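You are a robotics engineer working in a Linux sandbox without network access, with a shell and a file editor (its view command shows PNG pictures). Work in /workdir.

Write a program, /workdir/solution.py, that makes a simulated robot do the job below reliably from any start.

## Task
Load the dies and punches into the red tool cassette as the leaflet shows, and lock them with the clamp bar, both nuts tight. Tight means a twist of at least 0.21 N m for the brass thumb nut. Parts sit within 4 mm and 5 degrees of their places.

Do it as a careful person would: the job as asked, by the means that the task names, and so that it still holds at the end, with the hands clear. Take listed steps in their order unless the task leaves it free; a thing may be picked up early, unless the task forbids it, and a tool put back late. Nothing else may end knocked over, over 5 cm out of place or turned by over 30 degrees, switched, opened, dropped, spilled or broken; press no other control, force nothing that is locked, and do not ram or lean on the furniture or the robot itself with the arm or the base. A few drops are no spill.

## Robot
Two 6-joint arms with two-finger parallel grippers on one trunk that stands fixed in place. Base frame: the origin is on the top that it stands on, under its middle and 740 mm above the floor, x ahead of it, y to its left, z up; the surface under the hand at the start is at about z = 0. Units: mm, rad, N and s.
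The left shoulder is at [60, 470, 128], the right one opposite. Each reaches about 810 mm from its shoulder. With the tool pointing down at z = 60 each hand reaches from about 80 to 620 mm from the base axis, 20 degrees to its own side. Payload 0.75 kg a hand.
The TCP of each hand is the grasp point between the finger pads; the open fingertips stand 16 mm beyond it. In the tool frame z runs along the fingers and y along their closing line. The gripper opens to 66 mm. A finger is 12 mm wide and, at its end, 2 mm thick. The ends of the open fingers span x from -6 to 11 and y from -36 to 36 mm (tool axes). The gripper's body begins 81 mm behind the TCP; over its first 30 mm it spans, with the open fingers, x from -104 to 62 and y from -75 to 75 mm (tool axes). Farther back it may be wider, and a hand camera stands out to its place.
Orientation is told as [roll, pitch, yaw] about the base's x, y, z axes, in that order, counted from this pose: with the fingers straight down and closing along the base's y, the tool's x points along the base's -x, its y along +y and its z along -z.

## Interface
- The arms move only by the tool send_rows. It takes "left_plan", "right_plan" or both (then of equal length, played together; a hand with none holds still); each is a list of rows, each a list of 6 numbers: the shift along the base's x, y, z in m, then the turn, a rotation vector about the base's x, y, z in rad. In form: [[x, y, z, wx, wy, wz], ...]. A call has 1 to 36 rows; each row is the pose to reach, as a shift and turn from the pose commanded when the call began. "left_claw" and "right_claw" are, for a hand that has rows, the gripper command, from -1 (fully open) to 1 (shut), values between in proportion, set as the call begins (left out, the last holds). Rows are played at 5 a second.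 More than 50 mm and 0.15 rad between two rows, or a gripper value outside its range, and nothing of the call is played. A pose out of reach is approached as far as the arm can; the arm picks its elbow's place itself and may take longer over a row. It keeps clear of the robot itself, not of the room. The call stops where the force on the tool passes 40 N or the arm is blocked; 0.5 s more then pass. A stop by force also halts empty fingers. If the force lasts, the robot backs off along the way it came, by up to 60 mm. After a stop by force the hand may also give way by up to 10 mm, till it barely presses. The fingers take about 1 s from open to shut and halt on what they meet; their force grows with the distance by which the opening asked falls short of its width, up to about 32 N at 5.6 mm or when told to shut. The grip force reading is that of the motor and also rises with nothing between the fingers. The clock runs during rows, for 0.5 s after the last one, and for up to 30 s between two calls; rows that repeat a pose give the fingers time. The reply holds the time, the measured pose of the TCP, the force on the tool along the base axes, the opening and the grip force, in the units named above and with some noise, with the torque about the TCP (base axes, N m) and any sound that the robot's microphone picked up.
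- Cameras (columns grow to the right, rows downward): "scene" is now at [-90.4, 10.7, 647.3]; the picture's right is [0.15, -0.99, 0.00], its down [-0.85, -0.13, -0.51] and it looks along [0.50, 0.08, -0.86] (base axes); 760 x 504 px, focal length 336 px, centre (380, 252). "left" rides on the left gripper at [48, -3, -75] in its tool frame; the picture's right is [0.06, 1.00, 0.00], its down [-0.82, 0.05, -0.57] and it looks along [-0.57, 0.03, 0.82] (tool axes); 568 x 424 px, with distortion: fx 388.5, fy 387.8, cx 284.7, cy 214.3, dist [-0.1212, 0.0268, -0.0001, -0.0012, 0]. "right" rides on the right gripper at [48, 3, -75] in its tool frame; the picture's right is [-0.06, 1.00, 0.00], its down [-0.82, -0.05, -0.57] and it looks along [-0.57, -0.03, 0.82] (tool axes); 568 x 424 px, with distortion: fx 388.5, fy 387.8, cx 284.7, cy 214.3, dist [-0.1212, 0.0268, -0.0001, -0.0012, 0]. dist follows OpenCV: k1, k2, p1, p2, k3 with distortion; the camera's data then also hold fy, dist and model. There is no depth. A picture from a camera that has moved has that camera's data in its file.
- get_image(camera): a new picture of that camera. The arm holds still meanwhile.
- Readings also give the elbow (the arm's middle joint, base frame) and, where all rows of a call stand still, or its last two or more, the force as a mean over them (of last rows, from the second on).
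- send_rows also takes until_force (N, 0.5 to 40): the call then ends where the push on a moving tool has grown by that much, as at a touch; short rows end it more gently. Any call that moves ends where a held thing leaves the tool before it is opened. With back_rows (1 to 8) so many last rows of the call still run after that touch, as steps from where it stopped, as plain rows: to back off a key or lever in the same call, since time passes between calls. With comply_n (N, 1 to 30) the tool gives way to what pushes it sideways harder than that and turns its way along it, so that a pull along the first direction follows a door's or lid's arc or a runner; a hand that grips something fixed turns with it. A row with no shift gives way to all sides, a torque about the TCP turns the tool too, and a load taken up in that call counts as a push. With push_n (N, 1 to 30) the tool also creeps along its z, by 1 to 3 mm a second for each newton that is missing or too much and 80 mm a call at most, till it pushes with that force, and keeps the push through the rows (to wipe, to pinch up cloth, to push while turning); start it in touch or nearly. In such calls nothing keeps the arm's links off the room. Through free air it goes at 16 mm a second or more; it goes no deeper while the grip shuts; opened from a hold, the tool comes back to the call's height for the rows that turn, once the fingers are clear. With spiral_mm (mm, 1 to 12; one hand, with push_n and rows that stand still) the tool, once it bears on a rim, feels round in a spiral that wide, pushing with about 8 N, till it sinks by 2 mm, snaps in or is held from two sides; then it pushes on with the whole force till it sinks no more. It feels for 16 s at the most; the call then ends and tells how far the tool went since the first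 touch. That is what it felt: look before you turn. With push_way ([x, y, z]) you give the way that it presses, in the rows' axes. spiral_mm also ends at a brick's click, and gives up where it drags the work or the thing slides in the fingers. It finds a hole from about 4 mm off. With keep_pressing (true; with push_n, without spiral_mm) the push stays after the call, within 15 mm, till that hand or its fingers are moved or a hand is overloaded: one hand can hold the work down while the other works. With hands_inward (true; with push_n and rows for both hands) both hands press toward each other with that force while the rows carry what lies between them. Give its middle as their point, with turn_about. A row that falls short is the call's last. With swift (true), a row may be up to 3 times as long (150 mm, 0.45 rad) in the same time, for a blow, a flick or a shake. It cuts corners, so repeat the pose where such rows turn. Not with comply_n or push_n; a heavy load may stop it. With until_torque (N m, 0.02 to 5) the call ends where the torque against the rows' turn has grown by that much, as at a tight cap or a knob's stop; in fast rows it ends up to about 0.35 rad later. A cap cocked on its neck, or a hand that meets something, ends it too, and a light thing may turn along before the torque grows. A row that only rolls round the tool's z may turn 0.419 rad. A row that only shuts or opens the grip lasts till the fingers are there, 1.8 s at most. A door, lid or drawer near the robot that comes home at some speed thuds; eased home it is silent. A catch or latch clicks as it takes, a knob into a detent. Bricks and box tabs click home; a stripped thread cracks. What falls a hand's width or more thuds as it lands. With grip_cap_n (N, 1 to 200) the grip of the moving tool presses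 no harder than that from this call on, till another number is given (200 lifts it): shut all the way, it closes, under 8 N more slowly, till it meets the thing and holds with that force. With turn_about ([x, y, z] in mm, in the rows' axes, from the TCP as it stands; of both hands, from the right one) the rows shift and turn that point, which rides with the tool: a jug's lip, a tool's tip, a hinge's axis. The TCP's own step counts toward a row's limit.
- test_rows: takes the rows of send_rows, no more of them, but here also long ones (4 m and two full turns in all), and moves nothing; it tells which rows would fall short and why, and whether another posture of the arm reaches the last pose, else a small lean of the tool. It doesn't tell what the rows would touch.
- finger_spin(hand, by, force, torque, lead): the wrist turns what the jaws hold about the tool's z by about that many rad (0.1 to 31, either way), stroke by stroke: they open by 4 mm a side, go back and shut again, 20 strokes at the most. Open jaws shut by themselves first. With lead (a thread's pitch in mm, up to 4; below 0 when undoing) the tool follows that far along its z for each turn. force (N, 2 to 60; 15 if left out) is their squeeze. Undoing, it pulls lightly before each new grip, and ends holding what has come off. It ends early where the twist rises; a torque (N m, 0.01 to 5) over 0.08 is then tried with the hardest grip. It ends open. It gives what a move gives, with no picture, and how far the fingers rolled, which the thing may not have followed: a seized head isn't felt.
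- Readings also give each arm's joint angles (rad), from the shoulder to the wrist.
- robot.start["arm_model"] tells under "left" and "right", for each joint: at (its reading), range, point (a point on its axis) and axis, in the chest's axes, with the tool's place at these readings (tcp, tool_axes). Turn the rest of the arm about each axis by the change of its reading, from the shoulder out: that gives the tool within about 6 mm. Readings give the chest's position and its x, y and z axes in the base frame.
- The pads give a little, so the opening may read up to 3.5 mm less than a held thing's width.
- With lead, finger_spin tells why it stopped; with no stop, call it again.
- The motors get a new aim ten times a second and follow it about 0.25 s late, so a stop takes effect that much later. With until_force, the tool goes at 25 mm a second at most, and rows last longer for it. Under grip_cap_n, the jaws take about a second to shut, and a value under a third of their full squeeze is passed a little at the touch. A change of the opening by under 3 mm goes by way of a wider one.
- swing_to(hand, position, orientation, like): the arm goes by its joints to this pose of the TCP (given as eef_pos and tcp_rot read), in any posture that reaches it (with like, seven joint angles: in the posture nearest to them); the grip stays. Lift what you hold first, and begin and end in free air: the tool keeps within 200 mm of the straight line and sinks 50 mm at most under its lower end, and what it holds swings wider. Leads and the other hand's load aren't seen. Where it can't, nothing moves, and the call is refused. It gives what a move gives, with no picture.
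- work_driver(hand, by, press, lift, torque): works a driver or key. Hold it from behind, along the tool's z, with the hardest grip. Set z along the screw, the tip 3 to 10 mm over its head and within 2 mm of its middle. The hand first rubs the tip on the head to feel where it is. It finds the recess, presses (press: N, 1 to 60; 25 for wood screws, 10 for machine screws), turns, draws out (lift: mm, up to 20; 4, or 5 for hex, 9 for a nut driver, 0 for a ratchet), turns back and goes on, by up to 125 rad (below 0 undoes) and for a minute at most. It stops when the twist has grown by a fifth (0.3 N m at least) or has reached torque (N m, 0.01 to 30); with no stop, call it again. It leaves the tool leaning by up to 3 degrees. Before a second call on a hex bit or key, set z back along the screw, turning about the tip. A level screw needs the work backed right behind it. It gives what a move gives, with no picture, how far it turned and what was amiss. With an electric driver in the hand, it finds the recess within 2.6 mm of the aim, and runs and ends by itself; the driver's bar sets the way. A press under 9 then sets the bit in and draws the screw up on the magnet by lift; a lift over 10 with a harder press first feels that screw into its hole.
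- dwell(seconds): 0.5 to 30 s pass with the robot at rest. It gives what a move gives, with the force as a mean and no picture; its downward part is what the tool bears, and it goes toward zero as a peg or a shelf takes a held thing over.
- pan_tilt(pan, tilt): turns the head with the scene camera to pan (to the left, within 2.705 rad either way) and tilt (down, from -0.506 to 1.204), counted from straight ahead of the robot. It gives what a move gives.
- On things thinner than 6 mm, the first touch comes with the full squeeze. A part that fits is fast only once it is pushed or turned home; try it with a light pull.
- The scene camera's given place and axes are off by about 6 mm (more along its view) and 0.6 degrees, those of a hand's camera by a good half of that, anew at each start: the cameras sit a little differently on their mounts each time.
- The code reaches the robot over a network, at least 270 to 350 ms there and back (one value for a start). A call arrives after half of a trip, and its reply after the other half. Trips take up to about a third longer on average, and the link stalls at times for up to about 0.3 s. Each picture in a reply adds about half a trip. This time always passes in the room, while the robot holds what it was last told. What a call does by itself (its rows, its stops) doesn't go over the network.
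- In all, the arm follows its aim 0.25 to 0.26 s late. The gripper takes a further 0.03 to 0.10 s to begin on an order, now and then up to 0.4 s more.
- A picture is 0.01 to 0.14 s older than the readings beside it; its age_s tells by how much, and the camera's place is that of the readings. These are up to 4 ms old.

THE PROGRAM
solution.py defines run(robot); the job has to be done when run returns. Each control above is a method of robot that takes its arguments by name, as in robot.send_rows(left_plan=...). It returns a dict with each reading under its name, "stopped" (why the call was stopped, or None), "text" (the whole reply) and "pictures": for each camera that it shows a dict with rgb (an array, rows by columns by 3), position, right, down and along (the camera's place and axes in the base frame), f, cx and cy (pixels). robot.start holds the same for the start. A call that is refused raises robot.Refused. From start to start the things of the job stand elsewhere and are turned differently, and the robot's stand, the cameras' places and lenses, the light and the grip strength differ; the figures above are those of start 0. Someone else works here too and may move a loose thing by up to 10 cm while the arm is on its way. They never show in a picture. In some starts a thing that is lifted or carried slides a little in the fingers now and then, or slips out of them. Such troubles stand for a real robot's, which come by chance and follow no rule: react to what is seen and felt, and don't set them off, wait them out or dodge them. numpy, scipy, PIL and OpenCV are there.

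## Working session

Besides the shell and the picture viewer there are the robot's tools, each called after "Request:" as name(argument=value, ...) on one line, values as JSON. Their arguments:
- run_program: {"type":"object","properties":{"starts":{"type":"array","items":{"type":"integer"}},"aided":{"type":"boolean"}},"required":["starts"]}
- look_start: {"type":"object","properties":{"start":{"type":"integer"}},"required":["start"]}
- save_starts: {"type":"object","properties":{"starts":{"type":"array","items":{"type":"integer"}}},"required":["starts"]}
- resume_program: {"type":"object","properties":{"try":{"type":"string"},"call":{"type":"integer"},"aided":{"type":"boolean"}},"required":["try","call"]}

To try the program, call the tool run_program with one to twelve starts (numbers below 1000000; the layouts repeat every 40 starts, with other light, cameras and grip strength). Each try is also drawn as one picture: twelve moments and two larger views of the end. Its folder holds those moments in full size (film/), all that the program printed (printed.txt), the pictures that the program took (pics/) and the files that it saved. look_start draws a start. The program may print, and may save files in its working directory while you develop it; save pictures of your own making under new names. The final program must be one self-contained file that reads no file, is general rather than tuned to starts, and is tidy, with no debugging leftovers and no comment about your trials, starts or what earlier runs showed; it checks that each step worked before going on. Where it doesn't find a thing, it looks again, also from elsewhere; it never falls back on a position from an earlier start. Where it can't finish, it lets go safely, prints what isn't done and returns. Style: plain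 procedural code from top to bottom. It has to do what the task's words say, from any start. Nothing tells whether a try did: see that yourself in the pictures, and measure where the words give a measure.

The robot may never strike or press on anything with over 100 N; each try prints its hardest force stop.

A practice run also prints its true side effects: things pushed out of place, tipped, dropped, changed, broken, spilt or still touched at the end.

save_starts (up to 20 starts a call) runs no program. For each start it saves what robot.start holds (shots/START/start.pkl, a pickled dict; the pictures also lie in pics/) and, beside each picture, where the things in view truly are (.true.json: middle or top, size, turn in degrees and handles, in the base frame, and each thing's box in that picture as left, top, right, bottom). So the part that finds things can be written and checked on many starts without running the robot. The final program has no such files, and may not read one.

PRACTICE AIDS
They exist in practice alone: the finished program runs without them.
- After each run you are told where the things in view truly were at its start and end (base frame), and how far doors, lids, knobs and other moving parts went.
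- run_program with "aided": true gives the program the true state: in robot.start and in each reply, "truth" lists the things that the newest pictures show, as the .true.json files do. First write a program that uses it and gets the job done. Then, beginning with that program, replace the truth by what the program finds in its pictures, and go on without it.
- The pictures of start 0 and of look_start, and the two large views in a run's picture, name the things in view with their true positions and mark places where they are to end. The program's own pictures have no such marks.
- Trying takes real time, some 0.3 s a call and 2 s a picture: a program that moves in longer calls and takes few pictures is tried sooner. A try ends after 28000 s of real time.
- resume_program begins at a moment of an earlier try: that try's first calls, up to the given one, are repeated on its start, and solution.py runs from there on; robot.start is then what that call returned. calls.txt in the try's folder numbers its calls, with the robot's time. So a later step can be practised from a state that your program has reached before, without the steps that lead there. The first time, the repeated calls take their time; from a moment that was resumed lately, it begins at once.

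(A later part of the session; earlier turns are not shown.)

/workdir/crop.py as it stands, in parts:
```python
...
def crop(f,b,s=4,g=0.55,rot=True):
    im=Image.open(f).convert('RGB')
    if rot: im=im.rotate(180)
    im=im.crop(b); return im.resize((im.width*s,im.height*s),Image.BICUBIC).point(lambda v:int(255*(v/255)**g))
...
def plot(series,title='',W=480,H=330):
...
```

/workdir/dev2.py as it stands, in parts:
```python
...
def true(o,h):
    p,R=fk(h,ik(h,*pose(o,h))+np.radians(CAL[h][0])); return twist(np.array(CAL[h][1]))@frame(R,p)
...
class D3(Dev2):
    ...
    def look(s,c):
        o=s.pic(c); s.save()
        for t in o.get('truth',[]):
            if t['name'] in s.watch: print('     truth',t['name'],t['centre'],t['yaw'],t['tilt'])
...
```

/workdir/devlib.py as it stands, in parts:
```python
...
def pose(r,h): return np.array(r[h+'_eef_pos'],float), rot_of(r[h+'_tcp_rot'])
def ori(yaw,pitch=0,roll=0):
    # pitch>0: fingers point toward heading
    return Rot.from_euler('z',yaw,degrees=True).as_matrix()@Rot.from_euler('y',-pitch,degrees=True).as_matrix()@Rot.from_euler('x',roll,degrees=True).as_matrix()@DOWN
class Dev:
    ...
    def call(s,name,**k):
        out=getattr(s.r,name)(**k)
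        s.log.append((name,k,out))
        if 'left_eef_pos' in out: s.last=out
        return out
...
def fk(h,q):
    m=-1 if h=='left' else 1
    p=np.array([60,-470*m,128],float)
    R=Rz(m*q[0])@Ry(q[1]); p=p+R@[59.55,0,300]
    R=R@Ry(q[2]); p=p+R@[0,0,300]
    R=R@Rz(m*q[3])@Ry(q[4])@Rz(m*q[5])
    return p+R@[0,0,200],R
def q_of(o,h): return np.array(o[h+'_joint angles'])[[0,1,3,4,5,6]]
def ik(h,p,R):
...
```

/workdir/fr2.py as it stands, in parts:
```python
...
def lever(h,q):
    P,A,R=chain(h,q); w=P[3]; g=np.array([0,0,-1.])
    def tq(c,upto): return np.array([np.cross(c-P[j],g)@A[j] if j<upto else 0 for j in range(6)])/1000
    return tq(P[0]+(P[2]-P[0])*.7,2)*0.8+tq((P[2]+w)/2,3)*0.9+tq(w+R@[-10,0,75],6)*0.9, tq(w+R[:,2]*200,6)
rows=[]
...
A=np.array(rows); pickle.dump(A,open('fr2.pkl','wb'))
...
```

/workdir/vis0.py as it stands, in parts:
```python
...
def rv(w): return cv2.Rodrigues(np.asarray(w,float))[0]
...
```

```bash
cd /workdir
cat > fr4.py <<'E'
from fr2 import *
from vis0 import rv
np.set_printoptions(precision=1,suppress=True,linewidth=160)
for j in range(6):
    m=np.abs(A[:,14+j])>0.06; s=np.sign(A[m,14+j]); g=A[m,20+j]; X=np.c_[s*0+1,s,g,s*np.abs(g)] if j in(1,) else np.c_[s*0+1,s,g] if j in (2,3,4) else np.c_[s*0+1,s]
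    y=A[m,8+j]; c=np.linalg.lstsq(X,y,rcond=None)[0]; r=y-X@c
    print(j,c,r.std().round(1),'per start mean',np.array([r[A[m,0]==k].mean() for k in(0,5,7,21,26,39)]),'band',np.array([(r*s)[A[m,0]==k].mean() for k in(0,5,7,21,26,39)]))
for run,h in (('009','right'),('008','left'),('008','right'),('011','left')):
    L=pickle.load(open(f'runs/{run}_start0/log.pkl','rb')); p,R=pose(L[0][2],h); R=ori(0); qp=ik(h,*pose(L[0][2],h)); print(run,h); c=0
    for i,(n,k,o) in enumerate(L):
        if h+'_plan' not in k or o['stopped']: continue
        d=np.array(k[h+'_plan'][-1]); p=p+1000*d[:3]; R=rv(d[3:])@R; q=ik(h,*pose(o,h)); lag=1000*(ik(h,p,R)-q); dq=q-qp; qp=q; g,lv=lever(h,q)
        if np.abs(dq[1:3]).min()>0.008 and (c:=c+1)<15: print(i,'held' if o[h+'_grip_force']>20 else '    ',lag[[1,2,4]],np.sign(dq[[1,2,4]]),100*g[[1,2,4]],100*lv[[1,2,4]])
E
python3 fr4.py
```

```text
0 [0.1 2.7] 4.3 per start mean [ 0.2  2.7 -0.6 -0.9 -0.8  0.7] band [-0.3  0.6  0.6  0.1  0.1 -0.8]
1 [ -4.6   8.7 -23.1  12.3] 4.6 per start mean [-0.  -4.6  0.8  1.2  0.3  0.1] band [ 0.4 -0.2  0.1 -0.8  0.4 -0. ]
2 [-6.3  7.  -0.2] 7.0 per start mean [-0.   0.3 -1.1 -0.1 -0.2  1.3] band [-0.4  0.7  0.6 -0.3 -0.1 -0.2]
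3 [   0.4    2.6 -138.3] 3.6 per start mean [ 0.   1.4  0.   0.4 -0.3 -0.8] band [ 0.1 -0.2  0.1 -0.4  0.4 -0.1]
4 [  0.3   4.3 -76.3] 5.4 per start mean [ 0.4 -0.9  0.9  0.2  0.3 -1.3] band [ 0.2  1.6 -0.9  0.4 -0.2 -0.4]
5 [-0.1  3.3] 5.7 per start mean [-0.   1.2 -1.  -0.9 -0.2  1.6] band [-1.1  1.7 -0.  -0.4 -0.2  0.9]
009 right
2      [  1.3  14.9 -26.8] [ 1. -1. -1.] [86.7 40.7  0.6] [48.5 29.1 -0.6]
4      [ 11.1   7.4 -20.6] [ 1.  1. -1.] [87.  40.6  0.7] [48.7 29.1 -0.5]
5      [  9.8   7.7 -16.7] [ 1.  1. -1.] [87.9 40.1  0.7] [48.9 28.7 -0.5]
6      [ 17.   -2.4 -11. ] [ 1.  1. -1.] [87.8 39.5  0.7] [48.7 28.2 -0.5]
9 held [-39.8  -1.5  -9.8] [-1.  1.  1.] [81.1 40.9  0.4] [45.5 28.5 -1.5]
10 held [ -6.4   2.7 -24. ] [ 1. -1.  1.] [94.1 40.7  0.4] [51.3 28.7 -1.2]
18      [  2.2   7.6 -17.8] [-1.  1. -1.] [83.5 39.7 -0.6] [46.9 28.4 -1.3]
20      [17.7 -4.9 -9.9] [ 1.  1. -1.] [84.3 39.1 -0.7] [47.2 28.  -1.6]
21      [ 16.3  -1.3 -12.9] [ 1.  1. -1.] [85.2 38.5 -0.8] [47.2 27.5 -1.8]
22      [ 16.3  -0.6 -14.2] [ 1.  1. -1.] [85.6 37.8 -0.8] [47.2 27.  -1.9]
008 left
2      [-16.2  20.5 -25.7] [-1.  1. -1.] [37.2 40.3  0. ] [27.5 28.8 -1. ]
3      [ 23.9   1.  -22.3] [ 1.  1. -1.] [37.3 37.5  0.2] [27.  27.1 -0.5]
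6      [ 14.8   4.5 -18.6] [ 1.  1. -1.] [43.4 32.3  0.2] [27.8 23.2 -0.7]
10 held [-24.2  -4.5  -8.7] [-1. -1.  1.] [40.5 37.1 -0.1] [27.6 26.1 -1.4]
14 held [-8.7 -1.3 -8.8] [ 1. -1.  1.] [93.8 41.   0.5] [51.3 28.9 -1. ]
24 held [  2.5  -0.7 -12. ] [ 1.  1. -1.] [94.3 39.9  0.6] [51.4 28.4 -0.7]
32 held [ 20.3 -17.5  -5.1] [ 1. -1.  1.] [95.7 40.1  0.7] [52.2 28.7 -0.6]
34 held [ 18.2 -14.3  -4.3] [ 1. -1.  1.] [96.8 40.3  0.7] [52.7 28.8 -0.6]
36 held [ 19.1 -15.8  -3.6] [ 1. -1.  1.] [97.8 40.4  0.7] [53.2 28.9 -0.6]
38 held [ 19.8 -15.9 -19.9] [ 1. -1.  1.] [98.6 40.4  0.6] [53.3 28.7 -0.9]
40 held [ 21.3 -15.5 -18.1] [ 1. -1.  1.] [99.6 40.6  0.6] [53.9 28.8 -0.8]
43      [  7.5  -2.1 -13. ] [ 1. -1. -1.] [100.2  40.6   0.6] [54.2 28.9 -0.7]
46      [-6.1  2.1 -9. ] [ 1. -1.  1.] [100.9  40.5   0.6] [54.3 28.7 -0.8]
48      [-14.3  20.7 -18.9] [-1.  1. -1.] [32.6 41.1  0.6] [25.5 29.1 -0.8]
008 right
1      [-12.2  28.8 -27.8] [-1.  1. -1.] [27.8 41.1  0.6] [23.6 29.3 -0.7]
16      [ 27.7  18.8 -47.2] [ 1.  1. -1.] [29.6 41.3  4.9] [36.3 41.3 13. ]
49      [ 10.5   7.1 -15.2] [ 1. -1.  1.] [47.7 40.6  0.3] [32.5 29.5 -0.4]
50      [ 19.8  10.  -24.6] [ 1.  1. -1.] [49.2 38.4  0.3] [32.5 27.9 -0.3]
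53      [ 24.1   7.6 -24.3] [ 1.  1. -1.] [52.9 35.   0.2] [32.8 25.2 -0.6]
56 held [-24.7   2.2 -18.9] [-1. -1.  1.] [51.7 38.2 -0.1] [32.6 26.9 -1.6]
58 held [  7.1  -5.3 -13.3] [ 1. -1.  1.] [59.1 40.9  0.5] [36.8 29.1 -0.8]
60 held [-23.7  18.1 -37.1] [-1.  1. -1.] [37.6 42.1  2. ] [36.1 38.   5.1]
62 held [21.   9.9  6.8] [1. 1. 1.] [32.8 35.1 -4.6] [ 34.1  35.1 -13.4]
66 held [ -0.  14. -26.] [ 1. -1.  1.] [59.6 40.9  0.5] [37.  29.1 -0.9]
68 held [  2.4  -2.5 -19. ] [ 1. -1.  1.] [98.5 40.1  0.4] [53.1 28.3 -1. ]
70 held [-21.8  26.3 -32.3] [-1.  1. -1.] [99.  40.9  0.5] [53.8 29.2 -0.8]
74 held [-34.3  32.  -42.7] [-1.  1. -1.] [97.8 40.8  0.6] [53.4 29.2 -0.6]
78      [-21.4  40.5 -32.8] [ 1. -1.  1.] [98.  39.8  0.8] [53.6 29.   0.1]
011 left
1      [-15.3  18.7 -16.3] [-1.  1. -1.] [28.3 41.1  0.6] [23.7 29.1 -0.9]
3      [-14.9  49.1 -30.4] [ 1. -1.  1.] [99.5 37.8  0.6] [53.1 26.9 -0.6]
4      [-41.5  -5.5 -16.8] [-1.  1. -1.] [99.  40.6  0.1] [52.8 28.  -2. ]
5      [-46.   17.  -18.7] [-1.  1. -1.] [97.6 41.1  0.7] [53.5 29.6 -0.4]
6      [-35.3  -4.5  -4.3] [-1.  1. -1.] [96.8 41.   0.6] [52.9 29.3 -0.7]
10 held [-33.   58.7 -35.1] [ 1. -1.  1.] [99.1 38.1  0.8] [53.4 27.6 -0. ]
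12 held [-52.2  12.4 -11.8] [-1.  1. -1.] [91.3 40.5  0.2] [49.6 28.1 -1.7]
13 held [-55.1  22.2 -23.3] [-1.  1. -1.] [88.7 40.9  0.5] [49.3 29.1 -0.8]
14 held [-46.8   9.  -15.4] [-1.  1. -1.] [88.  41.1  0.6] [49.2 29.3 -0.7]
16 held [-21.2   0.2 -10.8] [-1.  1. -1.] [87.5 41.1  0.6] [49.1 29.5 -0.5]
23 held [ -2.7   2.7 -10.7] [ 1.  1. -1.] [88.6 41.   0.6] [49.3 29.2 -0.8]
27 held [ 24.9  21.9 -24.5] [-1.  1. -1.] [87.7 41.1  0.8] [49.4 29.7 -0.2]
30      [ -7.5   4.7 -11.6] [ 1. -1.  1.] [89.3 40.2  0.5] [49.3 28.5 -0.9]
32      [-13.3  18.8 -15.4] [-1.  1. -1.] [28.1 41.1  0.6] [23.7 29.2 -0.8]
```

```bash
cd /workdir
tail -3 runs/013_start0/calls.txt; cat > solution.py <<'E'
import sys, os
sys.path.insert(0,'/workdir')
from dev2 import *
def run(robot):
    D=D3(robot); h='right'; t0=time.time(); qc=ik(h,*pose(robot.start,h))
    def nut(tag):
        o=D.last; print(tag,o['clock'],np.round(true(o,'right')[:3,3],1),[(t['centre'][2],t['yaw']) for t in o['truth'] if 'nut' in t['name'] and t['centre'][0]<400],'q6',np.round(q_of(o,'right')[5],3),'lag',np.round(1000*(qc-ik(h,*pose(o,h)))[5]),o['right_ft_torque'][2],o['right_opening'],o['right_grip_force'],o['stopped'],[l for l in o['text'].split('\n') if 'sound' in l or 'heard' in l])
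    def jm(dq,n,**k):
        nonlocal qc
        P=[fk(h,qc+dq*i/n) for i in range(n+1)]
        rows=[list(map(float,np.r_[(p-P[0][0])/1000,Rot.from_matrix(R@P[0][1].T).as_rotvec()])) for p,R in P[1:]]
        o=D.call('send_rows',right_plan=rows,**k); qc=ik(h,*pose(o,h)) if o['stopped'] else qc+dq
    e=np.eye(6)[5]
    def claw(c,**k): D.call('send_rows',right_plan=[[0]*6],right_claw=c,**k)
    claw(1,grip_cap_n=16); nut('cap')
    for i in range(4):
        for j in range(4):
            jm(e*1.2,4); nut('fwd')
        if abs(D.last['right_ft_torque'][2])>0.25: break
        claw(1-37/33); jm(-4.8*e,13); claw(1)
    for j in range(3): jm(e*0.03,1); nut('slip')
    claw(1-37/33); nut('open'); jm(-2*e,6); claw(1,grip_cap_n=200); nut('hard')
    for j in range(8): jm(e*0.02,1); nut('hard')
    for j in range(3): jm(e*0.3,2); nut('hard')
    D.look('left'); D.look(h); print(time.time()-t0)
E
```

```text
90 178.0 s send_rows
91 178.4 s get_image
92 178.9 s get_image
```

Request:
resume_program(try="013_start0", call=84, aided=true)

```text
start 0: the program ran to its end; ended at 256 s after 48 calls; force stops 1, the hardest at 59 N; side effects: none; picture: runs/016_start0/film.png
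truly, at the start (base frame, mm): green-banded die middle [211.0, 476.0, 17.0], turned 12.0 degrees; red-banded die middle [323.0, 212.0, 10.0], turned -63.0 degrees; blue-banded die middle [345.0, 485.0, 17.0], turned -14.0 degrees; yellow-banded die middle [145.0, 205.0, 30.0], turned 171.0 degrees; ear punch middle [469.0, -227.0, 40.0], turned -63.0 degrees; orange-banded punch middle [452.0, -343.0, 40.0], turned -121.0 degrees; blue-banded punch middle [127.0, -145.0, 40.0], turned 12.0 degrees; ear punch middle [423.0, -149.0, 40.0], turned -160.0 degrees; clamp bar middle [409.0, 67.0, 47.0], turned -80.0 degrees; brass thumb nut middle [452.0, 264.0, 9.0], turned 44.0 degrees; brass thumb nut middle [333.0, -139.0, 9.0], turned -40.0 degrees; leaflet middle [598.0, 96.0, 133.0], turned -93.0 degrees; ring binder middle [620.0, 560.0, 159.0], turned -88.0 degrees
truly, at the end (base frame, mm): green-banded die middle [211.0, 476.0, 17.0], turned 12.0 degrees; red-banded die middle [323.0, 212.0, 10.0], turned -63.0 degrees; yellow-banded die middle [145.0, 205.0, 30.0], turned 171.0 degrees; ear punch middle [469.0, -227.0, 40.0], turned -63.0 degrees; orange-banded punch middle [452.0, -343.0, 40.0], turned -121.0 degrees; blue-banded punch middle [127.0, -145.0, 40.0], turned 12.0 degrees; ear punch middle [423.0, -149.0, 40.0], turned -160.0 degrees; clamp bar middle [290.0, 31.0, 79.0], turned -90.0 degrees; brass thumb nut middle [452.0, 264.0, 9.0], turned 44.0 degrees; brass thumb nut middle [290.0, -88.0, 49.0], turned 48.0 degrees; leaflet middle [598.0, 96.0, 133.0], turned -93.0 degrees
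] q6 2.206 lag 34.0 0.13 29.2 18.1 None []
fwd 190.5 [314.5 -94.6  62.9] [(49.0, -110.0)] q6 -1.136 lag -8.0 0.01 0.2 25.1 None []
fwd 192.2 [313.7 -94.1  64. ] [(49.0, -110.0)] q6 0.061 lag -5.0 0.08 0.2 24.7 None []
fwd 194.1 [315.  -94.1  64.7] [(49.0, -101.0)] q6 1.25 lag 6.0 0.11 0.2 25.0 None []
fwd 195.8 [314.5 -93.6  59.5] [(49.0, -93.0)] q6 2.44 lag 17.0 0.04 0.2 24.8 None []
fwd 205.8 [314.9 -99.3  53.2] [(49.0, 50.0)] q6 -1.134 lag -9.0 0.02 0.1 0.0 None []
fwd 207.6 [314.2 -94.6  63.2] [(49.0, 50.0)] q6 0.059 lag -3.0 0.07 0.1 0.0 None []
fwd 209.2 [314.8 -95.5  63.1] [(49.0, 50.0)] q6 1.248 lag 8.0 0.08 0.1 0.0 None []
fwd 210.9 [315.3 -93.9  59.7] [(49.0, 50.0)] q6 2.442 lag 14.0 0.05 0.1 0.0 None []
fwd 220.5 [324.3 -71.5  65.3] [(49.0, 48.0)] q6 0.77 lag -11.0 0.02 0.0 13.9 None []
fwd 222.2 [323.4 -70.8  68.1] [(49.0, 48.0)] q6 1.969 lag -14.0 0.06 0.0 13.6 None []
fwd 224.0 [324.3 -70.7  67.7] [(49.0, 48.0)] q6 3.058 lag 99.0 0.06 0.0 14.1 None []
fwd 225.1 [324.3 -70.9  67.8] [(49.0, 48.0)] q6 3.06 lag 1297.0 0.06 0.0 14.0 None []
slip 234.0 [326.8 -72.3  61.5] [(49.0, 48.0)] q6 -1.721 lag 1308.0 0.01 0.0 12.7 None []
slip 235.1 [326.8 -72.3  61.6] [(49.0, 48.0)] q6 -1.689 lag 1306.0 0.06 0.0 12.5 None []
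slip 236.2 [326.3 -73.   61. ] [(49.0, 48.0)] q6 -1.656 lag 1303.0 0.02 0.0 12.9 None []
open 238.9 [326.3 -73.1  60.8] [(49.0, 48.0)] q6 -1.656 lag 1303.0 -0.06 37.2 0.0 None []
hard 242.3 [325.  -73.6  66.1] [(49.0, 48.0)] q6 -3.061 lag 707.0 -0.03 0.0 25.1 None []
hard 243.3 [324.6 -73.   66.1] [(49.0, 48.0)] q6 -3.049 lag 715.0 0.08 0.0 25.1 None []
hard 244.4 [324.8 -73.   66.2] [(49.0, 48.0)] q6 -3.019 lag 706.0 -0.01 0.0 24.9 None []
hard 245.5 [325.  -72.5  68.2] [(49.0, 48.0)] q6 -3.005 lag 712.0 0.08 0.0 24.6 None []
hard 246.7 [325.3 -71.2  68. ] [(49.0, 48.0)] q6 -2.985 lag 710.0 0.03 0.0 25.1 None []
hard 247.8 [325.3 -71.2  67.8] [(49.0, 48.0)] q6 -2.964 lag 709.0 0.05 0.0 24.4 None []
hard 248.8 [325.3 -71.1  67.7] [(49.0, 48.0)] q6 -2.944 lag 711.0 0.06 0.0 25.3 None []
hard 249.9 [325.3 -71.1  67.6] [(49.0, 48.0)] q6 -2.925 lag 711.0 0.04 0.0 24.8 None []
hard 251.1 [325.3 -71.1  67.5] [(49.0, 48.0)] q6 -2.908 lag 714.0 0.03 0.0 24.1 None []
hard 252.3 [325.2 -70.6  66.4] [(49.0, 48.0)] q6 -2.608 lag 715.0 0.08 0.0 24.7 None []
hard 253.6 [324.6 -70.7  64.2] [(49.0, 48.0)] q6 -2.307 lag 716.0 0.08 0.0 24.9 None []
hard 255.1 [324.1 -71.3  62. ] [(49.0, 48.0)] q6 -2.007 lag 714.0 0.06 0.0 25.1 None []
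55.184284925460815
```

```bash
cd /workdir; ls; wc -l *.py; ls runs
```

```text
__pycache__
arm0.py
arm1.py
arm2.py
ba0.py
ba1.py
ba_1.pkl
ba_T.pkl
crop.py
dev2.py
devlib.py
fr0.py
fr1.py
fr2.pkl
fr2.py
fr3.py
fr4.py
geo.py
grip0.py
grip1.py
kin0.py
mont.py
pics
runs
shots
show_truth.py
show_truth2.py
solution.py
start0
surv0.py
vis0.py
   10 arm0.py
   33 arm1.py
   34 arm2.py
   70 ba0.py
   47 ba1.py
   23 crop.py
   35 dev2.py
   90 devlib.py
   12 fr0.py
   29 fr1.py
   32 fr2.py
   10 fr3.py
   13 fr4.py
   80 geo.py
   29 grip0.py
   55 grip1.py
   33 kin0.py
   16 mont.py
    7 show_truth.py
   10 show_truth2.py
   25 solution.py
   40 surv0.py
   28 vis0.py
  761 total
002_start1
004_start0
005_start0
006_start0
007_start0
008_start0
009_start0
010_start0
011_start0
012_start0
013_start0
014_start0
014_start21
014_start26
014_start39
014_start5
014_start7
015_start0
015_start41
016_start0
```

```bash
cd /workdir; cat devlib.py; cat dev2.py; cat vis0.py
```

```text
import numpy as np, pickle, os, time
from scipy.spatial.transform import Rotation as Rot
DOWN=np.diag([-1.,1.,-1.])
LOG=[]
def rot_of(rpy): return Rot.from_euler('xyz',rpy).as_matrix()@DOWN
def rpy_of(R): return Rot.from_matrix(R@DOWN).as_euler('xyz')
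def pose(r,h): return np.array(r[h+'_eef_pos'],float), rot_of(r[h+'_tcp_rot'])
def ori(yaw,pitch=0,roll=0):
    # pitch>0: fingers point toward heading
    return Rot.from_euler('z',yaw,degrees=True).as_matrix()@Rot.from_euler('y',-pitch,degrees=True).as_matrix()@Rot.from_euler('x',roll,degrees=True).as_matrix()@DOWN
class Dev:
    def __init__(s,robot):
        s.r=robot; s.last=robot.start; s.log=[('start',{},robot.start)]
    def call(s,name,**k):
        out=getattr(s.r,name)(**k)
        s.log.append((name,k,out))
        if 'left_eef_pos' in out: s.last=out
        return out
    def move(s,h,p,R,step=30,rstep=0.12,claw=None,hold=1,**k):
        p0,R0=pose(s.last,h)
        d=np.array(p,float)-p0; w=Rot.from_matrix(R@R0.T).as_rotvec()
        n=int(max(1,np.ceil(np.linalg.norm(d)/step),np.ceil(np.linalg.norm(w)/rstep)))
        rows=[list(map(float,np.r_[d/1000,w]*(i+1)/n)) for i in range(n)]
        rows+=[rows[-1]]*hold
        a={h+'_plan':rows}
        if claw is not None: a[h+'_claw']=claw
        out=s.call('send_rows',**a,**k)
        p1,R1=pose(out,h)
        print(h,'to',np.round(p),'err',np.round(p1-p,1),np.round(np.degrees(Rot.from_matrix(R1@R.T).as_rotvec()),1),out['stopped'],out[h+'_wrist_force'],list(out['pictures']))
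        return out
    def pic(s,c): return s.call('get_image',camera=c)
    def save(s,name='log.pkl'): pickle.dump(s.log,open(name,'wb'))

def Rx(a): c,s=np.cos(a),np.sin(a); return np.array([[1,0,0],[0,c,-s],[0,s,c]])
def Ry(a): c,s=np.cos(a),np.sin(a); return np.array([[c,0,s],[0,1,0],[-s,0,c]])
def Rz(a): c,s=np.cos(a),np.sin(a); return np.array([[c,-s,0],[s,c,0],[0,0,1]])
def fk(h,q):
    m=-1 if h=='left' else 1
    p=np.array([60,-470*m,128],float)
    R=Rz(m*q[0])@Ry(q[1]); p=p+R@[59.55,0,300]
    R=R@Ry(q[2]); p=p+R@[0,0,300]
    R=R@Rz(m*q[3])@Ry(q[4])@Rz(m*q[5])
    return p+R@[0,0,200],R
def q_of(o,h): return np.array(o[h+'_joint angles'])[[0,1,3,4,5,6]]
def ik(h,p,R):
    m=-1 if h=='left' else 1
    w=np.array(p,float)-R[:,2]*200-[60,-470*m,128]
    az=np.arctan2(w[1],w[0]); r=np.hypot(w[0],w[1]); d=np.linalg.norm(w)
    L1=np.hypot(59.55,300); a0=np.arctan2(59.55,300)
    c=(d*d-L1*L1-300**2)/(2*L1*300)
    if abs(c)>1: return None
    e=np.arccos(c)
    q2=np.arctan2(r,w[2])-np.arctan2(300*np.sin(e),L1+300*np.cos(e))-a0
    q3=e+a0
    M=(Rz(az)@Ry(q2+q3)).T@R
    q5=np.arccos(np.clip(M[2,2],-1,1)); q4=np.arctan2(M[1,2],M[0,2]); q6=np.arctan2(M[2,1],-M[2,0])
    return np.array([m*az,q2,q3,m*q4,q5,m*q6])
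def reachable(h,p,R):
    q=ik(h,p,R)
    return q is not None and q[2]>0.35 and q[2]<3.0 and -1.7<q[1]<1.18 and abs(q[3])<2.9 and q[4]<2.15 and abs(q[5])<2.95
CAM_P={'left':np.array([48,-2.9,-74.4]),'right':np.array([48,2.9,-74.4])}
def cam_R(h):
    s=-1 if h=='left' else 1
    al=np.array([-0.574,-0.0345*s,0.818]); ri=np.array([-0.06*s,0.998,0]); al/=np.linalg.norm(al); ri-=al*(al@ri); ri/=np.linalg.norm(ri)
    return np.c_[ri,np.cross(al,ri),al]
def view_pose(h,pt,dist,yaw,pitch,off=35):
    # tool pose so that pt lies at angle off (deg from tool z) at distance dist from the camera
    R=ori(yaw,pitch); a=np.radians(off)
    v=CAM_P[h]+dist*np.array([-np.sin(a),0,np.cos(a)])
    return np.array(pt,float)-R@v,R
class Dev2(Dev):
    def __init__(s,robot):
        super().__init__(robot); s.cmd={h:pose(robot.start,h) for h in ('left','right')}
    def move(s,h,p,R,step=30,rstep=0.12,claw=None,hold=2,**k):
        p0,R0=s.cmd[h]; p=np.array(p,float)
        d=p-p0; w=Rot.from_matrix(R@R0.T).as_rotvec()
        n=int(max(1,np.ceil(np.linalg.norm(d)/step),np.ceil(np.linalg.norm(w)/rstep)))
        for i in range(n):
            if not reachable(h,p0+d*(i+1)/n,Rot.from_rotvec(w*(i+1)/n).as_matrix()@R0):
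                print('UNREACH',h,np.round(p),i,n); return None
        rows=[list(map(float,np.r_[d/1000,w]*(i+1)/n)) for i in range(n)]
        rows+=[rows[-1]]*hold
        a={h+'_plan':rows}
        if claw is not None: a[h+'_claw']=claw
        out=s.call('send_rows',**a,**k)
        s.cmd[h]=(p,R)
        p1,R1=pose(out,h)
        ex=[l for l in out['text'].split('\n') if not l.startswith(('clock','left_','right_','chest','head','left joints','right joints'))]
        print(out['clock'],h,'to',np.round(p),'err',np.round(p1-p,1),np.round(np.degrees(Rot.from_matrix(R1@R.T).as_rotvec()),1),out['stopped'],out[h+'_wrist_force'],out[h+'_opening'],ex)
        return out
from devlib import *
from vis0 import *
F=np.diag([-1.,-1,1])
CAL={'left':([-0.14,-0.11,-0.22,0.22,-1.85,-3.34],[-7.63,0.07,-0.35,-1.08e-3,3.07e-3,0.52e-3],[-6.25,-2.,-4.91,0.02/57,0.06/57,0]),
'right':([0.03,-0.21,-0.25,0.18,-1.57,0.93],[-6.59,-0.36,-0.68,-1.35e-3,6.22e-3,-0.56e-3],[-0.08,-2.39,3.08,0.64/57,0.03/57,0.05/57])}
def true(o,h):
    p,R=fk(h,ik(h,*pose(o,h))+np.radians(CAL[h][0])); return twist(np.array(CAL[h][1]))@frame(R,p)
def camera(o,h): return true(o,h)@frame(cam_R(h)@F,CAM_P[h])@twist(np.array(CAL[h][2]))
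def toread(h,T):
    T=inv(twist(np.array(CAL[h][1])))@T; return fk(h,ik(h,T[:3,3],T[:3,:3])-np.radians(CAL[h][0]))
class D3(Dev2):
    def go(s,h,p,R,fix=0,step=30,claw=None,hold=2,rel=False,**k):
        pr,Rr=toread(h,frame(R,p)); 
        for it in range(fix+1):
            p0,R0=pose(s.last,h) if it or rel else s.cmd[h]
            d=pr-p0; w=Rot.from_matrix(Rr@R0.T).as_rotvec()
            n=int(max(1,np.ceil(np.linalg.norm(d)/step),np.ceil(np.linalg.norm(w)/0.12)))
            out=s.rows(h,d,w,n,hold,claw,**k); claw=None
        T=true(out,h)
        print('   ->',np.round(p),'err',np.round(T[:3,3]-p,1),np.round(np.degrees(Rot.from_matrix(T[:3,:3]@R.T).as_rotvec()),1))
        return out
    def rows(s,h,d,w=(0,0,0),n=1,hold=2,claw=None,**k):
        rows=[list(map(float,np.r_[np.array(d)/1000,w]*(i+1)/n)) for i in range(n)]; rows+=[rows[-1]]*hold
        a={h+'_plan':rows}
        if claw is not None: a[h+'_claw']=claw
        out=s.call('send_rows',**a,**k); s.cmd[h]=(s.cmd[h][0]+d,rv(w)@s.cmd[h][1]); s.show(h,out); return out
    def show(s,h,out):
        ex=[l for l in out['text'].split('\n') if not l.startswith(('clock','left_','right_','chest','head','left joints','right joints'))]
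        print(len(s.log)-1,out['clock'],h,np.round(true(out,h)[:3,3],1),'lag',np.round(pose(out,h)[0]-s.cmd[h][0],1),out['stopped'],out[h+'_wrist_force'],out[h+'_opening'],out[h+'_grip_force'],ex)
        s.save()
    def look(s,c):
        o=s.pic(c); s.save()
        for t in o.get('truth',[]):
            if t['name'] in s.watch: print('     truth',t['name'],t['centre'],t['yaw'],t['tilt'])
    watch=()
import numpy as np, cv2
from scipy.spatial import ConvexHull
from scipy.spatial.transform import Rotation as Rot
def frame(R=np.eye(3),p=(0,0,0)):
    T=np.eye(4); T[:3,:3]=R; T[:3,3]=p; return T
def inv(T): return frame(T[:3,:3].T,-T[:3,:3].T@T[:3,3])
def put(T,P): return P@T[:3,:3].T+T[:3,3]
def rv(w): return cv2.Rodrigues(np.asarray(w,float))[0]
def twist(x): return frame(rv(x[3:]),x[:3])
def flat(x,y,a,z=0): return frame(rv([0,0,a]),(x,y,z))
def view(P):
    rgb=P['rgb']; R=np.c_[P['right'],P['down'],P['along']]
    u,_,v=np.linalg.svd(R); R=u@v
    if 'dist' in P:
        K=np.array([[P['f'],0,P['cx']],[0,P['fy'],P['cy']],[0,0,1]]); f=P['f']; c=(310.,230.)
        mx,my=cv2.initUndistortRectifyMap(K,np.array(P['dist']),np.diag([-1.,-1,1]),np.array([[f,0,c[0]],[0,f,c[1]],[0,0,1]]),(620,460),cv2.CV_32F)
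        ok=(mx>1)&(my>1)&(mx<rgb.shape[1]-2)&(my<rgb.shape[0]-2)
        img=cv2.remap(rgb.astype(np.float32),mx,my,cv2.INTER_CUBIC,borderMode=cv2.BORDER_REPLICATE); R=R@np.diag([-1.,-1,1])
    else:
        img=rgb.astype(np.float32); f=P['f']; c=(P['cx'],P['cy']); ok=np.ones(img.shape[:2],bool)
    return dict(img=img,f=f,c=np.array(c),T=frame(R,P['position']),ok=ok)
def proj(V,P,T=None):
    T=V['T'] if T is None else T
    Q=(P-T[:3,3])@T[:3,:3]
    return Q[...,:2]/np.maximum(Q[...,2:],1e-3)*V['f']+V['c']
def ground(V,uv,z=0):
    d=np.concatenate([(np.array(uv,float)-V['c'])/V['f'],np.ones(np.shape(uv)[:-1]+(1,))],-1)@V['T'][:3,:3].T
    return V['T'][:3,3]+d*((z-V['T'][2,3])/d[...,2:])
```

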